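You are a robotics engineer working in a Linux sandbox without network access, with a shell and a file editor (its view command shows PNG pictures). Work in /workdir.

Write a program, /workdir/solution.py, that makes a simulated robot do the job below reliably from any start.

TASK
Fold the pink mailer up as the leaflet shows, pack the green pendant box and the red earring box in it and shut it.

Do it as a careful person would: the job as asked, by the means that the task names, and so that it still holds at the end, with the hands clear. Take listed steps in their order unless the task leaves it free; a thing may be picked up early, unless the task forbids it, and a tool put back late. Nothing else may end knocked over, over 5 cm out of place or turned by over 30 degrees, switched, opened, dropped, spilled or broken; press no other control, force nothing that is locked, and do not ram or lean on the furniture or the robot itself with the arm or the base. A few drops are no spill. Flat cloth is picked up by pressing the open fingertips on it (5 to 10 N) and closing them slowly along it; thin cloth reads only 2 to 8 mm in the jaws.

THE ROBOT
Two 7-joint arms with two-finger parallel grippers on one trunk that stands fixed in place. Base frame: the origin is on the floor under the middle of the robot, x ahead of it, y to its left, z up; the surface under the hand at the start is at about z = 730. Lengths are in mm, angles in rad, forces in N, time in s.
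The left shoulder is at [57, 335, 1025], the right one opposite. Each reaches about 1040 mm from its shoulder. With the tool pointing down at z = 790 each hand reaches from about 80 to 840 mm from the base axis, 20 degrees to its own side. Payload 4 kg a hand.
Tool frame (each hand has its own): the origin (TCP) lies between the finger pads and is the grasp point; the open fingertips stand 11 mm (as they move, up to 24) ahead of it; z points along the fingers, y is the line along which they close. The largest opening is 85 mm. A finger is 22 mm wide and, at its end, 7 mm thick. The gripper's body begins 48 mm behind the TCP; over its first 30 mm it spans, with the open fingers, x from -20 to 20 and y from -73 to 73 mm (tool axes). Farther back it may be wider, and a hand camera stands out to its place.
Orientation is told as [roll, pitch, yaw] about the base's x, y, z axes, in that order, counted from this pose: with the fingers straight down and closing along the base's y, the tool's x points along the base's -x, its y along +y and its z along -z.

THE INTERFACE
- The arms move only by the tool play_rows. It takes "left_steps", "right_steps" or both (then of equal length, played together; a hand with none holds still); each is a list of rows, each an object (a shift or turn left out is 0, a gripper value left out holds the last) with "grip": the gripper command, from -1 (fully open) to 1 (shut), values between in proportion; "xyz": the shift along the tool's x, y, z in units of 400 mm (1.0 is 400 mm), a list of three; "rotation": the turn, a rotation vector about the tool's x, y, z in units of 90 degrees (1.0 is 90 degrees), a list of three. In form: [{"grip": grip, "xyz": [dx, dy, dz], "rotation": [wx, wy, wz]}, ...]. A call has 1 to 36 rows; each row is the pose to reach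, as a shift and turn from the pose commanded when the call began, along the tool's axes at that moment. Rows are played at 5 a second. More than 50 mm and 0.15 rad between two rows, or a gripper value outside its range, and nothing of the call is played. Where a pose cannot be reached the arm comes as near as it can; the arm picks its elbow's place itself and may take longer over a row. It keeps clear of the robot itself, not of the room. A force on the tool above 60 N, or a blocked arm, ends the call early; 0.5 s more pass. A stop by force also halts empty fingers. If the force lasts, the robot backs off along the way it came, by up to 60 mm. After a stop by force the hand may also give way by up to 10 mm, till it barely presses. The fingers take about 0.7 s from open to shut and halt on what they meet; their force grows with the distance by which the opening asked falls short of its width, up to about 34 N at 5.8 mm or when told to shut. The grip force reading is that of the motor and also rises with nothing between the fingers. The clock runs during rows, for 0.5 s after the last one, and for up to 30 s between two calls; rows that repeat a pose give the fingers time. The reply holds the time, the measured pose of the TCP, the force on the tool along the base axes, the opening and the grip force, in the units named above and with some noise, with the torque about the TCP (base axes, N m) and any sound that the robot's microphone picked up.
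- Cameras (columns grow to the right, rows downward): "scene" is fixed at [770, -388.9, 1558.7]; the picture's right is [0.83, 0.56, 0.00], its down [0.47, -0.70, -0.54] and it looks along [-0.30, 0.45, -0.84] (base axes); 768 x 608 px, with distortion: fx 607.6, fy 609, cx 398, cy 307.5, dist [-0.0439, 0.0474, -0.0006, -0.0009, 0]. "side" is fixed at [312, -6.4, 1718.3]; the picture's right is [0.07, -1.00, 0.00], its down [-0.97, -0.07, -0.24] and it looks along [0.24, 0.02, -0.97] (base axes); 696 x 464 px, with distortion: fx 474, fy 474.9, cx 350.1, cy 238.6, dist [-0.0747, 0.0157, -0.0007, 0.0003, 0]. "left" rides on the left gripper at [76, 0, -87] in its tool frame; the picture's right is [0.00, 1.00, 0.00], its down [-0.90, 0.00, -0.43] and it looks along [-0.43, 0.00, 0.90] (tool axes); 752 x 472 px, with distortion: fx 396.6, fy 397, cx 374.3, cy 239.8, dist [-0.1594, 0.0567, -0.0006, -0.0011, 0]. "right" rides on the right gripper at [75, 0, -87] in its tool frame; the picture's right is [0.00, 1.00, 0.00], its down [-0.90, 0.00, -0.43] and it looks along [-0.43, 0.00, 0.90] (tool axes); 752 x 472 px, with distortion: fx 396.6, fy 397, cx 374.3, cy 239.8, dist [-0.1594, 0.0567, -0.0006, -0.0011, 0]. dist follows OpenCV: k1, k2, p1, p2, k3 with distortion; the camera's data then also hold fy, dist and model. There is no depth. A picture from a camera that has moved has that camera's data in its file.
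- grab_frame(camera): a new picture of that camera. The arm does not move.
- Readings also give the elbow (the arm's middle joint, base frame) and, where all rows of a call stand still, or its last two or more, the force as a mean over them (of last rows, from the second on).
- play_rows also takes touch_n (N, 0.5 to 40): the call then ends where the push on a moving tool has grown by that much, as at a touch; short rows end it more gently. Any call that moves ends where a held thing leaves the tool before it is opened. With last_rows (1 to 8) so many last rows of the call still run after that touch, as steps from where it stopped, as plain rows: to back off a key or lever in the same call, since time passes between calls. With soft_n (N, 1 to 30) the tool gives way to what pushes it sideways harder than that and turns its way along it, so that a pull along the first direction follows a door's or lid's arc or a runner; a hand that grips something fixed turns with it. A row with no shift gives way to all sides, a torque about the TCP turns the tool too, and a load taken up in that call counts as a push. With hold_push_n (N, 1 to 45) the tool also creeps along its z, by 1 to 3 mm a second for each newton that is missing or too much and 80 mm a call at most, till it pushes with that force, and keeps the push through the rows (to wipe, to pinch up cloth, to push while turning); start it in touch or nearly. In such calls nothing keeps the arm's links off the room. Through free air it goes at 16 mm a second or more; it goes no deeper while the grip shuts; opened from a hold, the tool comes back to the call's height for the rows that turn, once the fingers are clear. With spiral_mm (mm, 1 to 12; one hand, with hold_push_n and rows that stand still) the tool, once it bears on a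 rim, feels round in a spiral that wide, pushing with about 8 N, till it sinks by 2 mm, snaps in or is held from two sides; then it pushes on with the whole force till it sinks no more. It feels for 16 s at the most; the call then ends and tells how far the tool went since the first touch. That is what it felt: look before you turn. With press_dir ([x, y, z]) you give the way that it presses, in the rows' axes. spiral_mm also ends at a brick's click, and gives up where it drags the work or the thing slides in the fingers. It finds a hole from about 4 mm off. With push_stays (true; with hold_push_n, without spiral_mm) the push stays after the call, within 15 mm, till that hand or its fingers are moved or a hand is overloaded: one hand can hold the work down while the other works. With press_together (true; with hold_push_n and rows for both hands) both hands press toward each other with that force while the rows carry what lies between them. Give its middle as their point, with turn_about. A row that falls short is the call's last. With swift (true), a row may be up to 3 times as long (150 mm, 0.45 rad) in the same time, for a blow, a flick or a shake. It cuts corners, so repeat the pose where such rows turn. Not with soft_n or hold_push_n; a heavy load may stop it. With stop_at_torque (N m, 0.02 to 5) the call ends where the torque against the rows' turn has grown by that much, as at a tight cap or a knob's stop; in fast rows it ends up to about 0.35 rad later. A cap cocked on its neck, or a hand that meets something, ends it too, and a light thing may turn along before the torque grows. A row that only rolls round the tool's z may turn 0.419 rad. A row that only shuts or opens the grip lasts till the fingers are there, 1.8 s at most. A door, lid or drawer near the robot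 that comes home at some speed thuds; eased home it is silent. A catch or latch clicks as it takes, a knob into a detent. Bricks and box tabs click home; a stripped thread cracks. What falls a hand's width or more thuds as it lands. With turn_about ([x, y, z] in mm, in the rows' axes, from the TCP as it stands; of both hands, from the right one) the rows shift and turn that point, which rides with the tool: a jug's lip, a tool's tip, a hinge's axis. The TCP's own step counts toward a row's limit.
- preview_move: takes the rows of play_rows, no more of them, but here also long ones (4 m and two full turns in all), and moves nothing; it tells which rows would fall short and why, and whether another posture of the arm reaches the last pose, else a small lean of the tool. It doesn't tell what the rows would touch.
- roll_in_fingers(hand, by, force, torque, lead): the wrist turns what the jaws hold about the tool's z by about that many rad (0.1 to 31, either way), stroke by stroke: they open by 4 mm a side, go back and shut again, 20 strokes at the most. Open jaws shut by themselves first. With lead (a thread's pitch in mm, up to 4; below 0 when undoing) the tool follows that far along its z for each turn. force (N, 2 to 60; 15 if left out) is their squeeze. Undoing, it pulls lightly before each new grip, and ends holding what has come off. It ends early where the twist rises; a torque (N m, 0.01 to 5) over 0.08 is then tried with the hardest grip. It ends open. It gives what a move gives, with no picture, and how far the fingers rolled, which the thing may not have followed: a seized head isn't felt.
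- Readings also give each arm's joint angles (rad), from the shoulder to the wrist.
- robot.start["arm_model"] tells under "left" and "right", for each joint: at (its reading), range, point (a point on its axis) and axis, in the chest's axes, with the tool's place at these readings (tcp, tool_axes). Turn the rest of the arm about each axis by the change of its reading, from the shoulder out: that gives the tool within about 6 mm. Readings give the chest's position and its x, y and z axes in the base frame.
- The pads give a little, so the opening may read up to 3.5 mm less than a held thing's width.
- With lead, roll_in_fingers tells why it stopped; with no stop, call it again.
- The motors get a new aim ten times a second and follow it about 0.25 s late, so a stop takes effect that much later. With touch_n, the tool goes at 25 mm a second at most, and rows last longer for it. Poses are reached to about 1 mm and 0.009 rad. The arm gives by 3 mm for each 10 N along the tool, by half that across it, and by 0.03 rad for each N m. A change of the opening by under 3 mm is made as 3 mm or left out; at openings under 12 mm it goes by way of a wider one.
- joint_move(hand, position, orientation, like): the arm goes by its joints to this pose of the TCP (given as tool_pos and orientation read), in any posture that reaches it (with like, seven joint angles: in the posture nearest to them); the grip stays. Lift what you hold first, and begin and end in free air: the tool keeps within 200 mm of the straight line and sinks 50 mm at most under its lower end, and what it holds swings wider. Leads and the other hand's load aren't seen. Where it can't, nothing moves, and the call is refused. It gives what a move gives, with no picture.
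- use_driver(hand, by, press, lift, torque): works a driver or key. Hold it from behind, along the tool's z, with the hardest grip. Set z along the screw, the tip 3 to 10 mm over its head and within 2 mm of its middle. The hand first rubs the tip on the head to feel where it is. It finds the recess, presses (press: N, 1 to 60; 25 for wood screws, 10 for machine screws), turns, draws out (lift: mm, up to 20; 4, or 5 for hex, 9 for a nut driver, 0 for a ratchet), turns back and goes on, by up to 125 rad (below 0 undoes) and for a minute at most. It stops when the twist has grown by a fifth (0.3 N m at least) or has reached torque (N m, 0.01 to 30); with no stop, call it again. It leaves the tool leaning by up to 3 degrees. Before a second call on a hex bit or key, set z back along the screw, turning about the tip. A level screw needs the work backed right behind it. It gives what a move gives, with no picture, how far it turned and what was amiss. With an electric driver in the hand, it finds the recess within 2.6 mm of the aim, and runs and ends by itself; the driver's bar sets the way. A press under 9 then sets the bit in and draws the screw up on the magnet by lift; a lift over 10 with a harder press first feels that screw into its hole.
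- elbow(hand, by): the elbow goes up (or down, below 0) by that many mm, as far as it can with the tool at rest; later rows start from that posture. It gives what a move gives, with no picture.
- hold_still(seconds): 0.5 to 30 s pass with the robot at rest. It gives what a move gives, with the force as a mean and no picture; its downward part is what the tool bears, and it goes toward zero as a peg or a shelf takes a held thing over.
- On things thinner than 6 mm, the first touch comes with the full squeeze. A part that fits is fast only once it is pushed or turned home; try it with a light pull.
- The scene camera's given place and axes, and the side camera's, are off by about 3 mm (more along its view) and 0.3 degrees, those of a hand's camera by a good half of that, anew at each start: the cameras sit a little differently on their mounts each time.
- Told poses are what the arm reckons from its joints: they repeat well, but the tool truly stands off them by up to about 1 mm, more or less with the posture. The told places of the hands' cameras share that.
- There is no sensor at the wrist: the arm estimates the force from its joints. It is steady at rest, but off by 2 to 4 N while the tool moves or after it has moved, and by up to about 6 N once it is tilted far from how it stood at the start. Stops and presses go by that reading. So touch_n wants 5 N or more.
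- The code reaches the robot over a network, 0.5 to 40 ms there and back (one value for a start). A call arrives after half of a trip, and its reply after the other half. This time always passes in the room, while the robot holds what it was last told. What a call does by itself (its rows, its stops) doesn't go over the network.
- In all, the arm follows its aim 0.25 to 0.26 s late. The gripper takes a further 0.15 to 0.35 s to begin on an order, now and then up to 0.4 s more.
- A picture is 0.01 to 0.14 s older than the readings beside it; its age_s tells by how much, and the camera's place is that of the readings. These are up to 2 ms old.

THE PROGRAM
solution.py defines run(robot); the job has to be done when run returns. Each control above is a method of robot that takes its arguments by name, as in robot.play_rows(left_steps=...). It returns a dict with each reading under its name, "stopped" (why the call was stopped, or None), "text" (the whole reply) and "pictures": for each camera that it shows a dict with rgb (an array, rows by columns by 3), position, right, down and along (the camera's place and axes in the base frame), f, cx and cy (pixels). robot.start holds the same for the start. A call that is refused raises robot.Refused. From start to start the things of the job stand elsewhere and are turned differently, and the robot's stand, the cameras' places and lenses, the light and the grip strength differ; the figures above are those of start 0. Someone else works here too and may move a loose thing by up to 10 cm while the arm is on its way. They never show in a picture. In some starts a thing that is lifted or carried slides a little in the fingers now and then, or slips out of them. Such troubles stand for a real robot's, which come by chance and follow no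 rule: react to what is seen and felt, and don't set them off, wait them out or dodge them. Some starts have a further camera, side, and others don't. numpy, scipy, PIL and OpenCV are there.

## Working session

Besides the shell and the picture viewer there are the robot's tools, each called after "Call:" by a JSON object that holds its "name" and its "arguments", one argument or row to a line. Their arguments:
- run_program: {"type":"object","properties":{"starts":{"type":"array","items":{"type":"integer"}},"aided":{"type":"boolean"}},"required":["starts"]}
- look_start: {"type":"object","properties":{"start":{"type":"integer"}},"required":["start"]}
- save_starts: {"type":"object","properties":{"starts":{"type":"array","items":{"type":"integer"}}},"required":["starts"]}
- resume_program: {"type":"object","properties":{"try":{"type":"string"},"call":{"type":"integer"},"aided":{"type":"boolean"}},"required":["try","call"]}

Start 0 reads:
t: 0.0
left_tool_pos: [559.3, 283.7, 983.8]
left_orientation: [0.0, -0.002, 0.0]
left_ft_force: [0.0, 0.0, 0.0]
left_torque: [0.0, 0.0, 0.0]
left_width: 85.1
left_grasp_force: 0.0
left_joint angles: [-0.522, 0.848, -1.302, 1.365, 0.812, 1.51, 2.424]
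left_elbow: [325.1, 494.2, 1307.0]
right_tool_pos: [505.4, -199.7, 994.5]
right_orientation: [0.0, 0.0, 0.0]
right_ft_force: [0.0, 0.0, 0.0]
right_torque: [0.0, 0.0, 0.0]
right_width: 85.1
right_grasp_force: 0.1
right_joint angles: [-0.25, 0.557, -0.871, 1.484, 0.433, 1.302, 2.48]
right_elbow: [269.0, -390.8, 1385.0]
chest position: [0.1, 0.1, 1024.7]
chest axes: [[1.0, 0.0, 0.0], [0.0, 1.0, 0.0], [0.0, 0.0, 1.0]]
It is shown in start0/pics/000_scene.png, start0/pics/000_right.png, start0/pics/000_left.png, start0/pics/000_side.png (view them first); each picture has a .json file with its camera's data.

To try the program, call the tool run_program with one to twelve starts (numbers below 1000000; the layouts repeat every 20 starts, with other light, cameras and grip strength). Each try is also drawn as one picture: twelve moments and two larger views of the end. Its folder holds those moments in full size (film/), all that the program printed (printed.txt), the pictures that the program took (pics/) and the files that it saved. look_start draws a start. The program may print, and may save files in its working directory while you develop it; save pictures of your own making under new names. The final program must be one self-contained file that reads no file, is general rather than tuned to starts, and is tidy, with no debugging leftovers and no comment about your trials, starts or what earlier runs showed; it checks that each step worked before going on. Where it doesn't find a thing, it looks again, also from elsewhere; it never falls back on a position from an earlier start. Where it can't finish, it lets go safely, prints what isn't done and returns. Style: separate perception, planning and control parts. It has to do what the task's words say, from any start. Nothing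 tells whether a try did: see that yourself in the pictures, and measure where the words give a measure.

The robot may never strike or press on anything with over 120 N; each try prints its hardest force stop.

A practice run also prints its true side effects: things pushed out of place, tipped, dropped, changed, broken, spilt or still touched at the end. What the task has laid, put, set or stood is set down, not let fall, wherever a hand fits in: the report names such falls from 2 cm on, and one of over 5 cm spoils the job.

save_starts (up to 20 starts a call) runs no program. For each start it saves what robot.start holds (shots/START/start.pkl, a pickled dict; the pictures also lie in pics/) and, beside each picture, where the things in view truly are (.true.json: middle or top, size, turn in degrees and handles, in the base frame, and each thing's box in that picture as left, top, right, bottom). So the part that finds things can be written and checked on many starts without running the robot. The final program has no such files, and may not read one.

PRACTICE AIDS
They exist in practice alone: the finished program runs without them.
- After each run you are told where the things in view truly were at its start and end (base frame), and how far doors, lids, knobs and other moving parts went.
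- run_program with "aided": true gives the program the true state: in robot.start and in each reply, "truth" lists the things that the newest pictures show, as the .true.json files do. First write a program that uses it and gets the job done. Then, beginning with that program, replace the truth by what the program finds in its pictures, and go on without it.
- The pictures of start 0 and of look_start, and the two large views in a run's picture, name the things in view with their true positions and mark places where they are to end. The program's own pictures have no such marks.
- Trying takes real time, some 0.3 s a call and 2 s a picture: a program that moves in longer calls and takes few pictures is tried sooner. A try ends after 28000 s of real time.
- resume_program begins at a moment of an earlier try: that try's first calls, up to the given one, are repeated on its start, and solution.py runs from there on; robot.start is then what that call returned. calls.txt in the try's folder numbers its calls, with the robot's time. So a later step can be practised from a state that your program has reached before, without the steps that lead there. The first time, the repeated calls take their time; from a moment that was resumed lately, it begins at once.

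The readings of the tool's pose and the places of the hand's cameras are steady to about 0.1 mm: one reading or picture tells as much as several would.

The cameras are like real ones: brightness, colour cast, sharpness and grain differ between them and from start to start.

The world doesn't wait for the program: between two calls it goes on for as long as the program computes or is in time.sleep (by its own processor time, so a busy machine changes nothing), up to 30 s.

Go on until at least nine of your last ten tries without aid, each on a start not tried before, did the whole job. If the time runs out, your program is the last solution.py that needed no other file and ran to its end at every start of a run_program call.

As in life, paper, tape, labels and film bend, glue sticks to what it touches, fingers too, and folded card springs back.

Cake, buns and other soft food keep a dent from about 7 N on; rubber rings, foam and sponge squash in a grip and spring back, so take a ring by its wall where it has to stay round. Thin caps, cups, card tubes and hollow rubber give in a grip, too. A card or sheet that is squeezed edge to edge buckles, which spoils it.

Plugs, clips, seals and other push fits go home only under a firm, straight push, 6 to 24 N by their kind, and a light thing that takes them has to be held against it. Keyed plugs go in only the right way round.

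```bash
cd /workdir; ls -laR . | head -50; cat start0/pics/*.json; python3 -c "import sys,cv2,scipy,numpy;print(sys.version,cv2.__version__,scipy.__version__,numpy.__version__)"; nproc; free -g
```

```text
.:
total 16
drwxr-xr-x  4 agent agent 4096 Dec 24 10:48 .
drwxr-xr-x 22 root  root  4096 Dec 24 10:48 ..
drwxr-xr-x  2 agent agent 4096 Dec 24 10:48 pics
drwxr-xr-x  3 agent agent 4096 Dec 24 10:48 start0

./pics:
total 8
drwxr-xr-x 2 agent agent 4096 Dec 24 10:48 .
drwxr-xr-x 4 agent agent 4096 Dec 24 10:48 ..

./start0:
total 12
drwxr-xr-x 3 agent agent 4096 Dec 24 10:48 .
drwxr-xr-x 4 agent agent 4096 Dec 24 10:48 ..
drwxr-xr-x 2 agent agent 4096 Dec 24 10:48 pics

./start0/pics:
total 2136
drwxr-xr-x 2 agent agent   4096 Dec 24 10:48 .
drwxr-xr-x 3 agent agent   4096 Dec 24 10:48 ..
-rw-r--r-- 1 agent agent    275 Jan  1  1970 000_left.json
-rw-r--r-- 1 agent agent 492991 Jan  1  1970 000_left.png
-rw-r--r-- 1 agent agent    276 Jan  1  1970 000_right.json
-rw-r--r-- 1 agent agent 435509 Jan  1  1970 000_right.png
-rw-r--r-- 1 agent agent    276 Jan  1  1970 000_scene.json
-rw-r--r-- 1 agent agent 738893 Jan  1  1970 000_scene.png
-rw-r--r-- 1 agent agent    274 Jan  1  1970 000_side.json
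-rw-r--r-- 1 agent agent 483600 Jan  1  1970 000_side.png
{"position": [482.0, 284.2, 1070.9], "right": [-0.0006, 1.0, -0.0016], "down": [0.9022, 0.0013, 0.4314], "along": [0.4314, -0.0012, -0.9022], "f": 396.6, "cx": 374.3, "cy": 239.8, "fy": 397.0, "dist": [-0.1594, 0.0567, -0.0006, -0.0011, 0], "model": "radial", "age_s": 0.048}{"position": [429.9, -199.7, 1082.6], "right": [-0.0001, 1.0, -0.0009], "down": [0.9023, 0.0005, 0.4311], "along": [0.4311, -0.0007, -0.9023], "f": 396.6, "cx": 374.3, "cy": 239.8, "fy": 397.0, "dist": [-0.1594, 0.0567, -0.0006, -0.0011, 0], "model": "radial", "age_s": 0.032}{"position": [770.0, -388.9, 1558.7], "right": [0.8284, 0.5602, 0.0], "down": [0.4708, -0.6962, -0.5418], "along": [-0.3035, 0.4488, -0.8405], "f": 607.6, "cx": 398.0, "cy": 307.5, "fy": 609.0, "dist": [-0.0439, 0.0474, -0.0006, -0.0009, 0], "model": "radial", "age_s": 0.043}{"position": [312.0, -6.4, 1718.3], "right": [0.0698, -0.9976, 0.0], "down": [-0.9692, -0.0678, -0.2368], "along": [0.2362, 0.0165, -0.9716], "f": 474.0, "cx": 350.1, "cy": 238.6, "fy": 474.9, "dist": [-0.0747, 0.0157, -0.0007, 0.0003, 0], "model": "radial", "age_s": 0.046}3.13.15 (main, Aug  5 2026, 12:25:43) [GCC 15.3.0] 4.12.0 1.16.1 2.3.5
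2
               total        used        free      shared  buff/cache   available
Mem:               3           0           3           0           0           3
Swap:              0           0           0
```

View /workdir/start0/pics/000_scene.png

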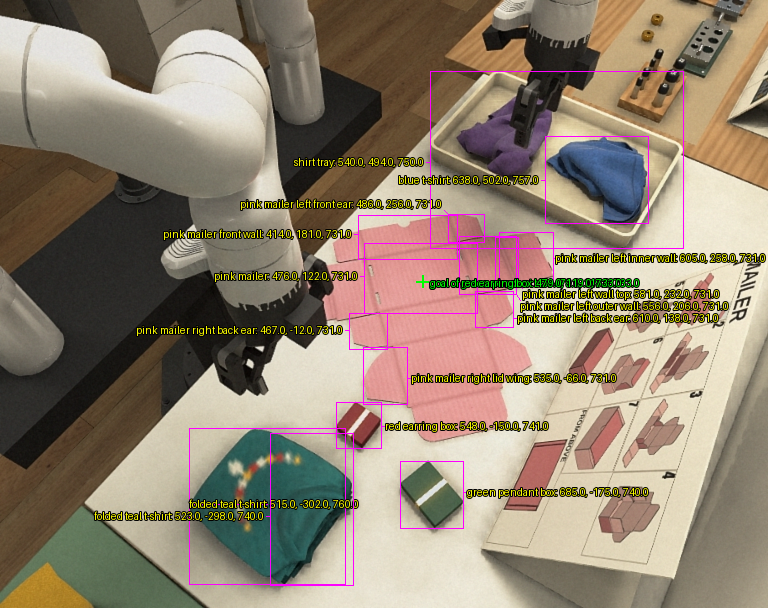

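View /workdir/start0/pics/000_side.png

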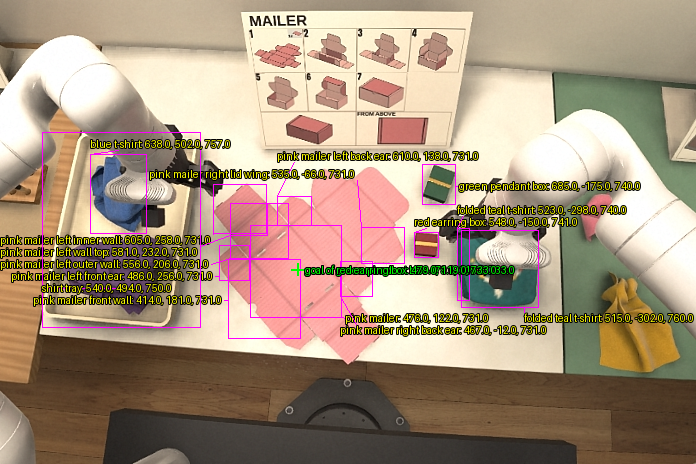

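View /workdir/start0/pics/000_left.png

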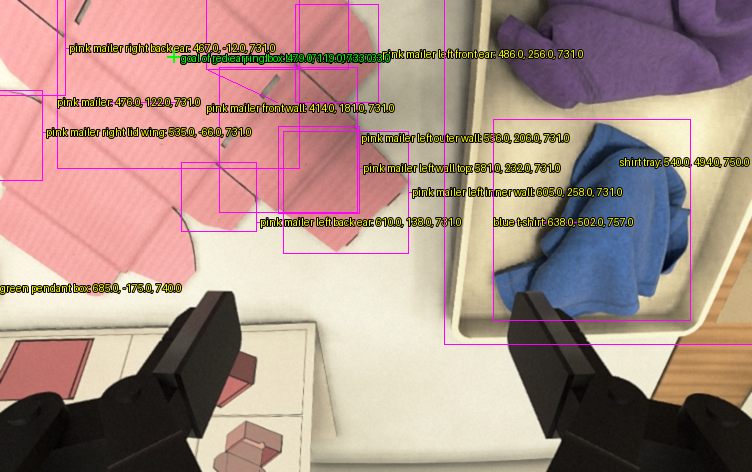

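View /workdir/start0/pics/000_right.png

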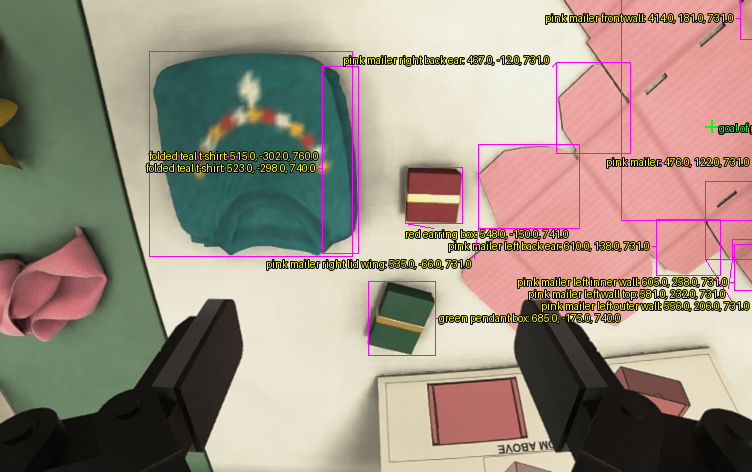

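Call:
{"name": "save_starts", "arguments": {
  "starts": [0,1,2,3,4,5,6,7,8,9,10,11,12,13,14,15,16,17,18,19]
}}

```text
shots/0: start.pkl, pics/000_scene.true.json, pics/000_right.true.json, pics/000_left.true.json, pics/000_side.true.json
shots/1: start.pkl, pics/000_scene.true.json, pics/000_right.true.json, pics/000_left.true.json, pics/000_side.true.json
shots/2: start.pkl, pics/000_scene.true.json, pics/000_right.true.json, pics/000_left.true.json, pics/000_side.true.json
shots/3: start.pkl, pics/000_scene.true.json, pics/000_right.true.json, pics/000_left.true.json, pics/000_side.true.json
shots/4: start.pkl, pics/000_scene.true.json, pics/000_right.true.json, pics/000_left.true.json, pics/000_side.true.json
shots/5: start.pkl, pics/000_scene.true.json, pics/000_right.true.json, pics/000_left.true.json, pics/000_side.true.json
shots/6: start.pkl, pics/000_scene.true.json, pics/000_right.true.json, pics/000_left.true.json, pics/000_side.true.json
shots/7: start.pkl, pics/000_scene.true.json, pics/000_right.true.json, pics/000_left.true.json, pics/000_side.true.json
shots/8: start.pkl, pics/000_scene.true.json, pics/000_right.true.json, pics/000_left.true.json, pics/000_side.true.json
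shots/9: start.pkl, pics/000_scene.true.json, pics/000_right.true.json, pics/000_left.true.json, pics/000_side.true.json
shots/10: start.pkl, pics/000_scene.true.json, pics/000_right.true.json, pics/000_left.true.json, pics/000_side.true.json
shots/11: start.pkl, pics/000_scene.true.json, pics/000_right.true.json, pics/000_left.true.json, pics/000_side.true.json
shots/12: start.pkl, pics/000_scene.true.json, pics/000_right.true.json, pics/000_left.true.json, pics/000_side.true.json
shots/13: start.pkl, pics/000_scene.true.json, pics/000_right.true.json, pics/000_left.true.json, pics/000_side.true.json
shots/14: start.pkl, pics/000_scene.true.json, pics/000_right.true.json, pics/000_left.true.json, pics/000_side.true.json
shots/15: start.pkl, pics/000_scene.true.json, pics/000_right.true.json, pics/000_left.true.json, pics/000_side.true.json
shots/16: start.pkl, pics/000_scene.true.json, pics/000_right.true.json, pics/000_left.true.json, pics/000_side.true.json
shots/17: start.pkl, pics/000_scene.true.json, pics/000_right.true.json, pics/000_left.true.json, pics/000_side.true.json
shots/18: start.pkl, pics/000_scene.true.json, pics/000_right.true.json, pics/000_left.true.json, pics/000_side.true.json
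shots/19: start.pkl, pics/000_scene.true.json, pics/000_right.true.json, pics/000_left.true.json, pics/000_side.true.json
```

```bash
cd /workdir; ls shots/0 shots/0/pics; python3 -c "
import json,pickle
for c in ['scene','side']:
  d=json.load(open(f'shots/0/pics/000_{c}.true.json'))
  print(type(d))
  for x in (d if isinstance(d,list) else d.items()): print(x)
s=pickle.load(open('shots/0/start.pkl','rb'))
for k,v in s.items():
  if k!='pictures': print(k,v)
print({k:list(v) for k,v in s['pictures'].items()})
"
```

```text
shots/0:
pics
start.pkl

shots/0/pics:
000_left.json
000_left.png
000_left.true.json
000_right.json
000_right.png
000_right.true.json
000_scene.json
000_scene.png
000_scene.true.json
000_side.json
000_side.png
000_side.true.json
<class 'dict'>
('time_s', 0.0)
('things', [{'name': 'pink mailer', 'centre': [476.0, 122.0, 731.0], 'size': [166.0, 108.0, 3.0], 'yaw': -134.0, 'tilt': 0, 'foot_top_z': [730.0, 733.0], 'box': [364, 243, 477, 313]}, {'name': 'green pendant box', 'centre': [685.0, -175.0, 740.0], 'size': [50.0, 72.0, 20.0], 'yaw': -107.0, 'tilt': 0, 'foot_top_z': [730.0, 750.0], 'box': [400, 461, 463, 528]}, {'name': 'pink mailer inside', 'top': [479.0, 119.0, 733.0], 'size': [122.0, 81.0], 'yaw': -134.0}, {'name': 'red earring box', 'centre': [548.0, -150.0, 741.0], 'size': [46.0, 46.0, 22.0], 'yaw': -92.0, 'tilt': 0, 'foot_top_z': [730.0, 752.0], 'box': [336, 402, 381, 448]}, {'name': 'folded teal t-shirt', 'centre': [515.0, -302.0, 760.0], 'size': [163.0, 178.0, 20.0], 'yaw': -89.0, 'tilt': 0, 'foot_top_z': [750.0, 770.0], 'box': [189, 428, 345, 584]}, {'name': 'pink mailer left inner wall', 'centre': [605.0, 258.0, 731.0], 'handles': [[622.0, 275.0, 731.0]], 'moves': 'turns', 'axis': [0.73, -0.69, 0.0], 'pivot': [583.0, 234.0, 731.0], 'now':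 0.0, 'shut_open': [90.0, 0.0], 'box': [499, 232, 553, 285]}, {'name': 'pink mailer left wall top', 'centre': [581.0, 232.0, 731.0], 'moves': 'turns', 'axis': [0.73, -0.69, 0.0], 'pivot': [578.0, 229.0, 731.0], 'now': 0.0, 'shut_open': [90.0, 0.0], 'box': [495, 237, 518, 286]}, {'name': 'pink mailer left outer wall', 'centre': [556.0, 206.0, 731.0], 'moves': 'turns', 'axis': [0.73, -0.69, 0.0], 'pivot': [534.0, 182.0, 731.0], 'now': -0.0, 'shut_open': [90.0, 0.0], 'box': [459, 236, 516, 294]}, {'name': 'pink mailer left front ear', 'centre': [486.0, 256.0, 731.0], 'handles': [[501.0, 266.0, 731.0]], 'moves': 'turns', 'axis': [0.73, -0.69, 0.0], 'pivot': [468.0, 240.0, 731.0], 'now': -0.0, 'shut_open': [90.0, 0.0], 'box': [448, 214, 484, 242]}, {'name': 'folded teal t-shirt', 'centre': [523.0, -298.0, 740.0], 'size': [163.0, 178.0, 20.0], 'yaw': -91.0, 'tilt': 0, 'foot_top_z': [728.0, 752.0], 'box': [270, 433, 353, 585]}, {'name': 'pink mailer left back ear', 'centre': [610.0, 138.0, 731.0], 'handles': [[619.0, 154.0, 731.0]], 'moves': 'turns', 'axis': [0.73, -0.69, 0.0], 'pivot': [595.0, 120.0, 731.0], 'now': 0.0, 'shut_open': [90.0, 0.0], 'box': [475, 291, 513, 327]}, {'name': 'pink mailer right lid wing', 'centre': [535.0, -66.0, 731.0], 'handles': [[526.0, -90.0, 731.0]], 'moves': 'turns', 'axis': [-0.73, 0.69, 0.0], 'pivot': [550.0, -47.0, 731.0], 'now': 0.0, 'shut_open': [90.0, 0.0], 'box': [363, 347, 407, 404]}, {'name': 'pink mailer front wall', 'centre': [414.0, 181.0, 731.0], 'moves': 'turns', 'axis': [0.69, 0.73, 0.0], 'pivot': [437.0, 159.0, 731.0], 'now': 0.0, 'shut_open': [90.0, 0.0], 'box': [358, 215, 457, 259]}, {'name': 'shirt tray', 'centre': [540.0, 494.0, 750.0], 'size': [266.0, 400.0, 40.0], 'yaw': -90.0, 'tilt': 0, 'foot_top_z': [730.0, 770.0], 'box':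 [430, 71, 683, 248]}, {'name': 'blue t-shirt', 'centre': [638.0, 502.0, 757.0], 'corners': [[533.0, 477.0, 737.0], [682.0, 401.0, 742.0], [705.0, 557.0, 736.0], [585.0, 576.0, 742.0]], 'top_z': 804.0, 'own_corners': [[686.0, 557.0, 769.0], [688.0, 406.0, 736.0], [542.0, 487.0, 735.0], [669.0, 576.0, 761.0]], 'lies_open': 0.25, 'neck': [683.0, 568.0, 736.0], 'box': [545, 136, 648, 223]}, {'name': 'pink mailer right back ear', 'centre': [467.0, -12.0, 731.0], 'handles': [[451.0, -23.0, 731.0]], 'moves': 'turns', 'axis': [-0.73, 0.69, 0.0], 'pivot': [485.0, 4.0, 731.0], 'now': 0.0, 'shut_open': [90.0, 0.0], 'box': [349, 313, 387, 349]}])
<class 'dict'>
('time_s', 0.0)
('things', [{'name': 'pink mailer', 'centre': [476.0, 122.0, 731.0], 'size': [166.0, 108.0, 3.0], 'yaw': -134.0, 'tilt': 0, 'foot_top_z': [730.0, 733.0], 'box': [250, 225, 341, 317]}, {'name': 'green pendant box', 'centre': [685.0, -175.0, 740.0], 'size': [50.0, 72.0, 20.0], 'yaw': -107.0, 'tilt': 0, 'foot_top_z': [730.0, 750.0], 'box': [422, 164, 455, 204]}, {'name': 'pink mailer inside', 'top': [479.0, 119.0, 733.0], 'size': [122.0, 81.0], 'yaw': -134.0}, {'name': 'red earring box', 'centre': [548.0, -150.0, 741.0], 'size': [46.0, 46.0, 22.0], 'yaw': -92.0, 'tilt': 0, 'foot_top_z': [730.0, 752.0], 'box': [414, 232, 438, 257]}, {'name': 'folded teal t-shirt', 'centre': [515.0, -302.0, 760.0], 'size': [163.0, 178.0, 20.0], 'yaw': -89.0, 'tilt': 0, 'foot_top_z': [750.0, 770.0], 'box': [461, 230, 538, 307]}, {'name': 'pink mailer left inner wall', 'centre': [605.0, 258.0, 731.0], 'handles': [[622.0, 275.0, 731.0]], 'moves': 'turns', 'axis': [0.73, -0.69, 0.0], 'pivot': [583.0, 234.0, 731.0], 'now': 0.0, 'shut_open': [90.0, 0.0], 'box': [213, 184, 266, 233]}, {'name': 'pink mailer left wall top', 'centre': [581.0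, 232.0, 731.0], 'moves': 'turns', 'axis': [0.73, -0.69, 0.0], 'pivot': [578.0, 229.0, 731.0], 'now': 0.0, 'shut_open': [90.0, 0.0], 'box': [230, 203, 267, 235]}, {'name': 'pink mailer left outer wall', 'centre': [556.0, 206.0, 731.0], 'moves': 'turns', 'axis': [0.73, -0.69, 0.0], 'pivot': [534.0, 182.0, 731.0], 'now': -0.0, 'shut_open': [90.0, 0.0], 'box': [230, 203, 288, 258]}, {'name': 'pink mailer left front ear', 'centre': [486.0, 256.0, 731.0], 'handles': [[501.0, 266.0, 731.0]], 'moves': 'turns', 'axis': [0.73, -0.69, 0.0], 'pivot': [468.0, 240.0, 731.0], 'now': -0.0, 'shut_open': [90.0, 0.0], 'box': [219, 245, 249, 280]}, {'name': 'folded teal t-shirt', 'centre': [523.0, -298.0, 740.0], 'size': [163.0, 178.0, 20.0], 'yaw': -91.0, 'tilt': 0, 'foot_top_z': [728.0, 752.0], 'box': [457, 228, 469, 300]}, {'name': 'pink mailer left back ear', 'centre': [610.0, 138.0, 731.0], 'handles': [[619.0, 154.0, 731.0]], 'moves': 'turns', 'axis': [0.73, -0.69, 0.0], 'pivot': [595.0, 120.0, 731.0], 'now': 0.0, 'shut_open': [90.0, 0.0], 'box': [277, 196, 311, 225]}, {'name': 'pink mailer right lid wing', 'centre': [535.0, -66.0, 731.0], 'handles': [[526.0, -90.0, 731.0]], 'moves': 'turns', 'axis': [-0.73, 0.69, 0.0], 'pivot': [550.0, -47.0, 731.0], 'now': 0.0, 'shut_open': [90.0, 0.0], 'box': [361, 227, 404, 263]}, {'name': 'pink mailer front wall', 'centre': [414.0, 181.0, 731.0], 'moves': 'turns', 'axis': [0.69, 0.73, 0.0], 'pivot': [437.0, 159.0, 731.0], 'now': 0.0, 'shut_open': [90.0, 0.0], 'box': [228, 259, 300, 338]}, {'name': 'shirt tray', 'centre': [540.0, 494.0, 750.0], 'size': [266.0, 400.0, 40.0], 'yaw': -90.0, 'tilt': 0, 'foot_top_z': [730.0, 770.0], 'box': [42, 132, 200, 327]}, {'name': 'blue t-shirt', 'centre': [638.0, 502.0, 757.0], 'corners': [[533.0, 477.0, 737.0],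 [682.0, 401.0, 742.0], [705.0, 557.0, 736.0], [585.0, 576.0, 742.0]], 'top_z': 804.0, 'own_corners': [[686.0, 557.0, 769.0], [688.0, 406.0, 736.0], [542.0, 487.0, 735.0], [669.0, 576.0, 761.0]], 'lies_open': 0.25, 'neck': [683.0, 568.0, 736.0], 'box': [90, 154, 146, 233]}, {'name': 'pink mailer right back ear', 'centre': [467.0, -12.0, 731.0], 'handles': [[451.0, -23.0, 731.0]], 'moves': 'turns', 'axis': [-0.73, 0.69, 0.0], 'pivot': [485.0, 4.0, 731.0], 'now': 0.0, 'shut_open': [90.0, 0.0], 'box': [340, 261, 372, 296]}])
stopped None
text t: 0.0
left_tool_pos: [559.3, 283.7, 983.8]
left_orientation: [0.0, -0.002, 0.0]
left_ft_force: [0.0, 0.0, 0.0]
left_torque: [0.0, 0.0, 0.0]
left_width: 85.1
left_grasp_force: 0.0
left_joint angles: [-0.522, 0.848, -1.302, 1.365, 0.812, 1.51, 2.424]
left_elbow: [325.1, 494.2, 1307.0]
right_tool_pos: [505.4, -199.7, 994.5]
right_orientation: [0.0, 0.0, 0.0]
right_ft_force: [0.0, 0.0, 0.0]
right_torque: [0.0, 0.0, 0.0]
right_width: 85.1
right_grasp_force: 0.1
right_joint angles: [-0.25, 0.557, -0.871, 1.484, 0.433, 1.302, 2.48]
right_elbow: [269.0, -390.8, 1385.0]
chest position: [0.1, 0.1, 1024.7]
chest axes: [[1.0, 0.0, 0.0], [0.0, 1.0, 0.0], [0.0, 0.0, 1.0]]
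t 0.0
left_tool_pos [559.3, 283.7, 983.8]
left_orientation [0.0, -0.002, 0.0]
left_ft_force [0.0, 0.0, 0.0]
left_torque [0.0, 0.0, 0.0]
left_width 85.1
left_grasp_force 0.0
left_joint angles [-0.522, 0.848, -1.302, 1.365, 0.812, 1.51, 2.424]
left_elbow [325.1, 494.2, 1307.0]
right_tool_pos [505.4, -199.7, 994.5]
right_orientation [0.0, 0.0, 0.0]
right_ft_force [0.0, 0.0, 0.0]
right_torque [0.0, 0.0, 0.0]
right_width 85.1
right_grasp_force 0.1
right_joint angles [-0.25, 0.557, -0.871, 1.484, 0.433, 1.302, 2.48]
right_elbow [269.0, -390.8, 1385.0]
chest position [0.1, 0.1, 1024.7]
chest axes [[1.0, 0.0, 0.0], [0.0, 1.0, 0.0], [0.0, 0.0, 1.0]]
arm_model {'left': {'at': [-0.52116, 0.84875, -1.30132, 1.36415, 0.81088, 1.50971, 2.42461], 'range': [[-3.05433, 3.05433], [-2.19911, 2.19911], [-3.05433, 3.05433], [0.03491, 2.53073], [-3.05433, 3.05433], [-2.04204, 2.04204], [-3.05433, 3.05433]], 'point': [[60.0, 330.0, -128.4], [57.3, 334.7, 0.0], [191.1, 418.8, 139.0], [325.3, 493.9, 282.7], [479.5, 353.7, 274.8], [559.1, 284.1, 268.5], [559.2, 283.9, 101.0]], 'axis': [[0.0, 0.0, -1.0], [-0.4978, 0.8673, 0.0], [0.6509, 0.3736, 0.6609], [0.4199, 0.548, -0.7234], [0.7526, -0.6558, -0.0599], [0.657, 0.7539, 0.0002], [0.001, -0.0006, -1.0]], 'slides': [False, False, False, False, False, False, False], 'tcp': [559.3, 283.8, -41.0], 'tool_axes': [[-1.0, -0.0002, -0.001], [-0.0002, 1.0, -0.0006], [0.001, -0.0006, -1.0]]}, 'right': {'at': [-0.24923, 0.55589, -0.87022, 1.48388, 0.43214, 1.30184, 2.48011], 'range': [[-3.05433, 3.05433], [-2.19911, 2.19911], [-3.05433, 3.05433], [0.03491, 2.53073], [-3.05433, 3.05433], [-2.04204, 2.04204], [-3.05433, 3.05433]], 'point': [[60.0, -330.0, -128.4], [58.7, -335.2, 0.0], [164.7, -368.8, 178.7], [269.3, -391.1, 360.0], [424.9, -262.7, 307.3], [505.4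, -199.9, 279.2], [505.4, -199.7, 111.7]], 'axis': [[0.0, 0.0, 1.0], [0.2467, 0.9691, 0.0], [-0.5114, 0.1302, -0.8494], [-0.4702, 0.7849, 0.4034], [-0.7609, -0.5922, 0.2653], [-0.6143, 0.7891, -0.0005], [-0.0007, 0.0001, 1.0]], 'slides': [False, False, False, False, False, False, False], 'tcp': [505.5, -199.7, -30.3], 'tool_axes': [[-1.0, 0.0001, -0.0007], [0.0001, 1.0, -0.0001], [0.0007, -0.0001, -1.0]]}}
{'scene': ['position', 'right', 'down', 'along', 'f', 'cx', 'cy', 'fy', 'dist', 'model', 'age_s', 'rgb'], 'right': ['position', 'right', 'down', 'along', 'f', 'cx', 'cy', 'fy', 'dist', 'model', 'age_s', 'rgb'], 'left': ['position', 'right', 'down', 'along', 'f', 'cx', 'cy', 'fy', 'dist', 'model', 'age_s', 'rgb'], 'side': ['position', 'right', 'down', 'along', 'f', 'cx', 'cy', 'fy', 'dist', 'model', 'age_s', 'rgb']}
```

```bash
cd /workdir; mkdir -p view; cat > /tmp/m.py <<'E'
import json,pickle,cv2,numpy as np
ims=[]
for s in range(20):
    st=pickle.load(open(f'shots/{s}/start.pkl','rb'))
    th={}
    for c in st['pictures']:
        for t in json.load(open(f'shots/{s}/pics/000_{c}.true.json'))['things']:
            th[t['name']]=t
    m=th.get('pink mailer',{})
    print(s,list(st['pictures']),st['pictures']['scene']['position'],[ (n,t['centre'],t['size'],t['yaw']) for n,t in th.items() if ('box' in n or n.endswith('mailer')) and 'size' in t], [ (n,t.get('centre')) for n,t in th.items() if 'mailer' not in n and 'box' not in n])
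    ims.append(cv2.resize(st['pictures']['scene']['rgb'][...,::-1],(480,380),interpolation=cv2.INTER_AREA))
cv2.imwrite('view/all_scene_a.png',np.vstack([np.hstack(ims[i:i+4]) for i in range(0,12,4)]))
cv2.imwrite('view/all_scene_b.png',np.vstack([np.hstack(ims[i:i+4]) for i in range(12,20,4)]))
st=pickle.load(open(f'shots/0/start.pkl','rb'))
im=st['pictures']['side']['rgb'][...,::-1]
cv2.imwrite('view/leaf.png',cv2.resize(im[5:155,235:480],None,fx=6,fy=6,interpolation=cv2.INTER_CUBIC))
E
python3 /tmp/m.py
```

```text
0 ['scene', 'right', 'left', 'side'] [ 770.  -388.9 1558.7] [('pink mailer', [476.0, 122.0, 731.0], [166.0, 108.0, 3.0], -134.0), ('green pendant box', [685.0, -175.0, 740.0], [50.0, 72.0, 20.0], -107.0), ('red earring box', [548.0, -150.0, 741.0], [46.0, 46.0, 22.0], -92.0)] [('folded teal t-shirt', [523.0, -298.0, 740.0]), ('shirt tray', [540.0, 494.0, 750.0]), ('blue t-shirt', [638.0, 502.0, 757.0])]
1 ['scene', 'right', 'left', 'side'] [  72.7  892.3 1565.4] [('pink mailer', [406.0, 69.0, 731.0], [166.0, 108.0, 3.0], -117.0), ('green pendant box', [649.0, -180.0, 740.0], [50.0, 72.0, 20.0], -78.0), ('red earring box', [519.0, -159.0, 741.0], [46.0, 46.0, 22.0], -90.0)] [('folded teal t-shirt', [473.0, -298.0, 740.0])]
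2 ['scene', 'right', 'left', 'side'] [ -76.3 -592.4 1737.2] [('pink mailer', [532.0, 44.0, 731.0], [166.0, 108.0, 3.0], -85.0), ('green pendant box', [741.0, -230.0, 740.0], [50.0, 72.0, 20.0], -79.0), ('red earring box', [640.0, -184.0, 741.0], [46.0, 46.0, 22.0], -93.0)] [('folded teal t-shirt', [573.0, -348.0, 740.0])]
3 ['scene', 'right', 'left', 'side'] [  48.4 -347.9 1527.3] [('pink mailer', [339.0, 101.0, 731.0], [166.0, 108.0, 3.0], -75.0), ('green pendant box', [572.0, -133.0, 740.0], [50.0, 72.0, 20.0], -82.0), ('red earring box', [485.0, -147.0, 741.0], [46.0, 46.0, 22.0], -80.0)] [('folded teal t-shirt', [415.0, -302.0, 760.0])]
4 ['scene', 'right', 'left', 'side'] [-165.8 1231.  1922.2] [('pink mailer', [383.0, 232.0, 731.0], [166.0, 108.0, 3.0], -106.0), ('green pendant box', [606.0, 4.0, 740.0], [50.0, 72.0, 20.0], -99.0), ('red earring box', [485.0, -1.0, 741.0], [46.0, 46.0, 22.0], -95.0)] [('yellow duster', [370.0, -438.0, 742.0]), ('pink flannel', [609.0, -423.0, 749.0])]
5 ['scene', 'right', 'left', 'side'] [ 114.1  762.7 1518.4] [('pink mailer', [342.0, 219.0, 731.0], [166.0, 108.0, 3.0], -117.0), ('green pendant box', [581.0, -44.0, 740.0], [50.0, 72.0, 20.0], -64.0), ('red earring box', [498.0, -37.0, 741.0], [46.0, 46.0, 22.0], -88.0)] [('blue t-shirt', [537.0, 602.0, 757.0]), ('shirt tray', [440.0, 594.0, 750.0]), ('folded teal t-shirt', [423.0, -198.0, 740.0]), ('purple t-shirt', [346.0, 585.0, 754.0])]
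6 ['scene', 'right', 'left', 'side'] [  -4.8 -513.5 1447.7] [('pink mailer', [354.0, -13.0, 731.0], [166.0, 108.0, 3.0], -100.0), ('green pendant box', [598.0, -216.0, 740.0], [50.0, 72.0, 20.0], -80.0), ('red earring box', [469.0, -209.0, 741.0], [46.0, 46.0, 22.0], -90.0)] [('folded teal t-shirt', [423.0, -348.0, 740.0])]
7 ['scene', 'right', 'left', 'side'] [ 370.8  742.4 1389.5] [('pink mailer', [438.0, 137.0, 731.0], [166.0, 108.0, 3.0], -69.0), ('green pendant box', [657.0, -90.0, 740.0], [50.0, 72.0, 20.0], -118.0), ('red earring box', [570.0, -110.0, 741.0], [46.0, 46.0, 22.0], -89.0)] [('folded teal t-shirt', [523.0, -248.0, 740.0])]
8 ['scene', 'right', 'left', 'side'] [  29.3 1097.9 1558.1] [('pink mailer', [495.0, 283.0, 731.0], [166.0, 108.0, 3.0], -97.0), ('green pendant box', [681.0, -1.0, 740.0], [50.0, 72.0, 20.0], -87.0), ('red earring box', [580.0, 16.0, 741.0], [46.0, 46.0, 22.0], -99.0)] [('yellow duster', [420.0, -438.0, 742.0]), ('pink flannel', [659.0, -423.0, 749.0])]
9 ['scene', 'right', 'left', 'side'] [ 671.8 -429.6 1527.2] [('pink mailer', [467.0, 170.0, 731.0], [166.0, 108.0, 3.0], -85.0), ('green pendant box', [726.0, -92.0, 740.0], [50.0, 72.0, 20.0], -112.0), ('red earring box', [585.0, -79.0, 741.0], [46.0, 46.0, 22.0], -104.0)] [('folded teal t-shirt', [573.0, -248.0, 740.0]), ('purple t-shirt', [496.0, 535.0, 754.0]), ('shirt tray', [590.0, 544.0, 750.0])]
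10 ['scene', 'right', 'left', 'side'] [ 349.7  642.9 1350.5] [('pink mailer', [558.0, 21.0, 731.0], [166.0, 108.0, 3.0], -47.0), ('green pendant box', [735.0, -231.0, 740.0], [50.0, 72.0, 20.0], -74.0), ('red earring box', [597.0, -199.0, 741.0], [46.0, 46.0, 22.0], -96.0)] [('folded teal t-shirt', [573.0, -348.0, 740.0])]
11 ['scene', 'right', 'left', 'side'] [-207.9 -604.  1742.6] [('pink mailer', [323.0, 48.0, 731.0], [166.0, 108.0, 3.0], -70.0), ('green pendant box', [593.0, -145.0, 740.0], [50.0, 72.0, 20.0], -99.0), ('red earring box', [503.0, -140.0, 741.0], [46.0, 46.0, 22.0], -106.0)] [('folded teal t-shirt', [423.0, -298.0, 740.0]), ('pink flannel', [559.0, -573.0, 749.0])]
12 ['scene', 'right', 'left', 'side'] [ 154.   991.4 1709.4] [('pink mailer', [411.0, 173.0, 731.0], [166.0, 108.0, 3.0], -97.0), ('green pendant box', [640.0, -37.0, 740.0], [50.0, 72.0, 20.0], -65.0), ('red earring box', [519.0, -9.0, 741.0], [46.0, 46.0, 22.0], -90.0)] [('folded teal t-shirt', [473.0, -148.0, 740.0])]
13 ['scene', 'right', 'left', 'side'] [  44.3  611.6 1304.7] [('pink mailer', [385.0, 91.0, 731.0], [166.0, 108.0, 3.0], -105.0), ('green pendant box', [627.0, -141.0, 740.0], [50.0, 72.0, 20.0], -95.0), ('red earring box', [492.0, -140.0, 741.0], [46.0, 46.0, 22.0], -72.0)] [('folded teal t-shirt', [473.0, -298.0, 740.0])]
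14 ['scene', 'right', 'left', 'side'] [  91.7  689.5 1343.3] [('pink mailer', [411.0, 156.0, 731.0], [166.0, 108.0, 3.0], -110.0), ('green pendant box', [628.0, -97.0, 740.0], [50.0, 72.0, 20.0], -84.0), ('red earring box', [542.0, -78.0, 741.0], [46.0, 46.0, 22.0], -119.0)] [('folded teal t-shirt', [473.0, -248.0, 740.0])]
15 ['scene', 'right', 'left', 'side'] [ 333.1  744.9 1478.6] [('pink mailer', [429.0, 189.0, 731.0], [166.0, 108.0, 3.0], -119.0), ('green pendant box', [641.0, -97.0, 740.0], [50.0, 72.0, 20.0], -109.0), ('red earring box', [490.0, -102.0, 741.0], [46.0, 46.0, 22.0], -91.0)] [('folded teal t-shirt', [473.0, -248.0, 740.0])]
16 ['scene', 'right', 'left', 'side'] [  13.  -712.2 1470.5] [('pink mailer', [543.0, 122.0, 731.0], [166.0, 108.0, 3.0], -102.0), ('green pendant box', [735.0, -193.0, 740.0], [50.0, 72.0, 20.0], -95.0), ('red earring box', [609.0, -150.0, 741.0], [46.0, 46.0, 22.0], -97.0)] [('yellow duster', [470.0, -588.0, 742.0])]
17 ['scene', 'right', 'left', 'side'] [ 115.  -387.3 1560.5] [('pink mailer', [368.0, 122.0, 731.0], [166.0, 108.0, 3.0], -120.0), ('green pendant box', [641.0, -136.0, 740.0], [50.0, 72.0, 20.0], -96.0), ('red earring box', [502.0, -151.0, 741.0], [46.0, 46.0, 22.0], -109.0)] [('folded teal t-shirt', [473.0, -298.0, 740.0]), ('purple t-shirt', [396.0, 485.0, 754.0])]
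18 ['scene', 'right', 'left', 'side'] [ 293.6  792.8 1866.1] [('pink mailer', [426.0, 125.0, 731.0], [166.0, 108.0, 3.0], -84.0), ('green pendant box', [702.0, -121.0, 740.0], [50.0, 72.0, 20.0], -113.0), ('red earring box', [562.0, -76.0, 741.0], [46.0, 46.0, 22.0], -82.0)] [('folded teal t-shirt', [515.0, -252.0, 760.0])]
19 ['scene', 'right', 'left', 'side'] [-139.6 -447.7 1589.2] [('pink mailer', [361.0, 264.0, 731.0], [166.0, 108.0, 3.0], -111.0), ('green pendant box', [603.0, 29.0, 740.0], [50.0, 72.0, 20.0], -83.0), ('red earring box', [494.0, 23.0, 741.0], [46.0, 46.0, 22.0], -90.0)] [('pink flannel', [609.0, -423.0, 749.0]), ('yellow duster', [370.0, -438.0, 742.0]), ('purple t-shirt', [396.0, 635.0, 754.0])]
```

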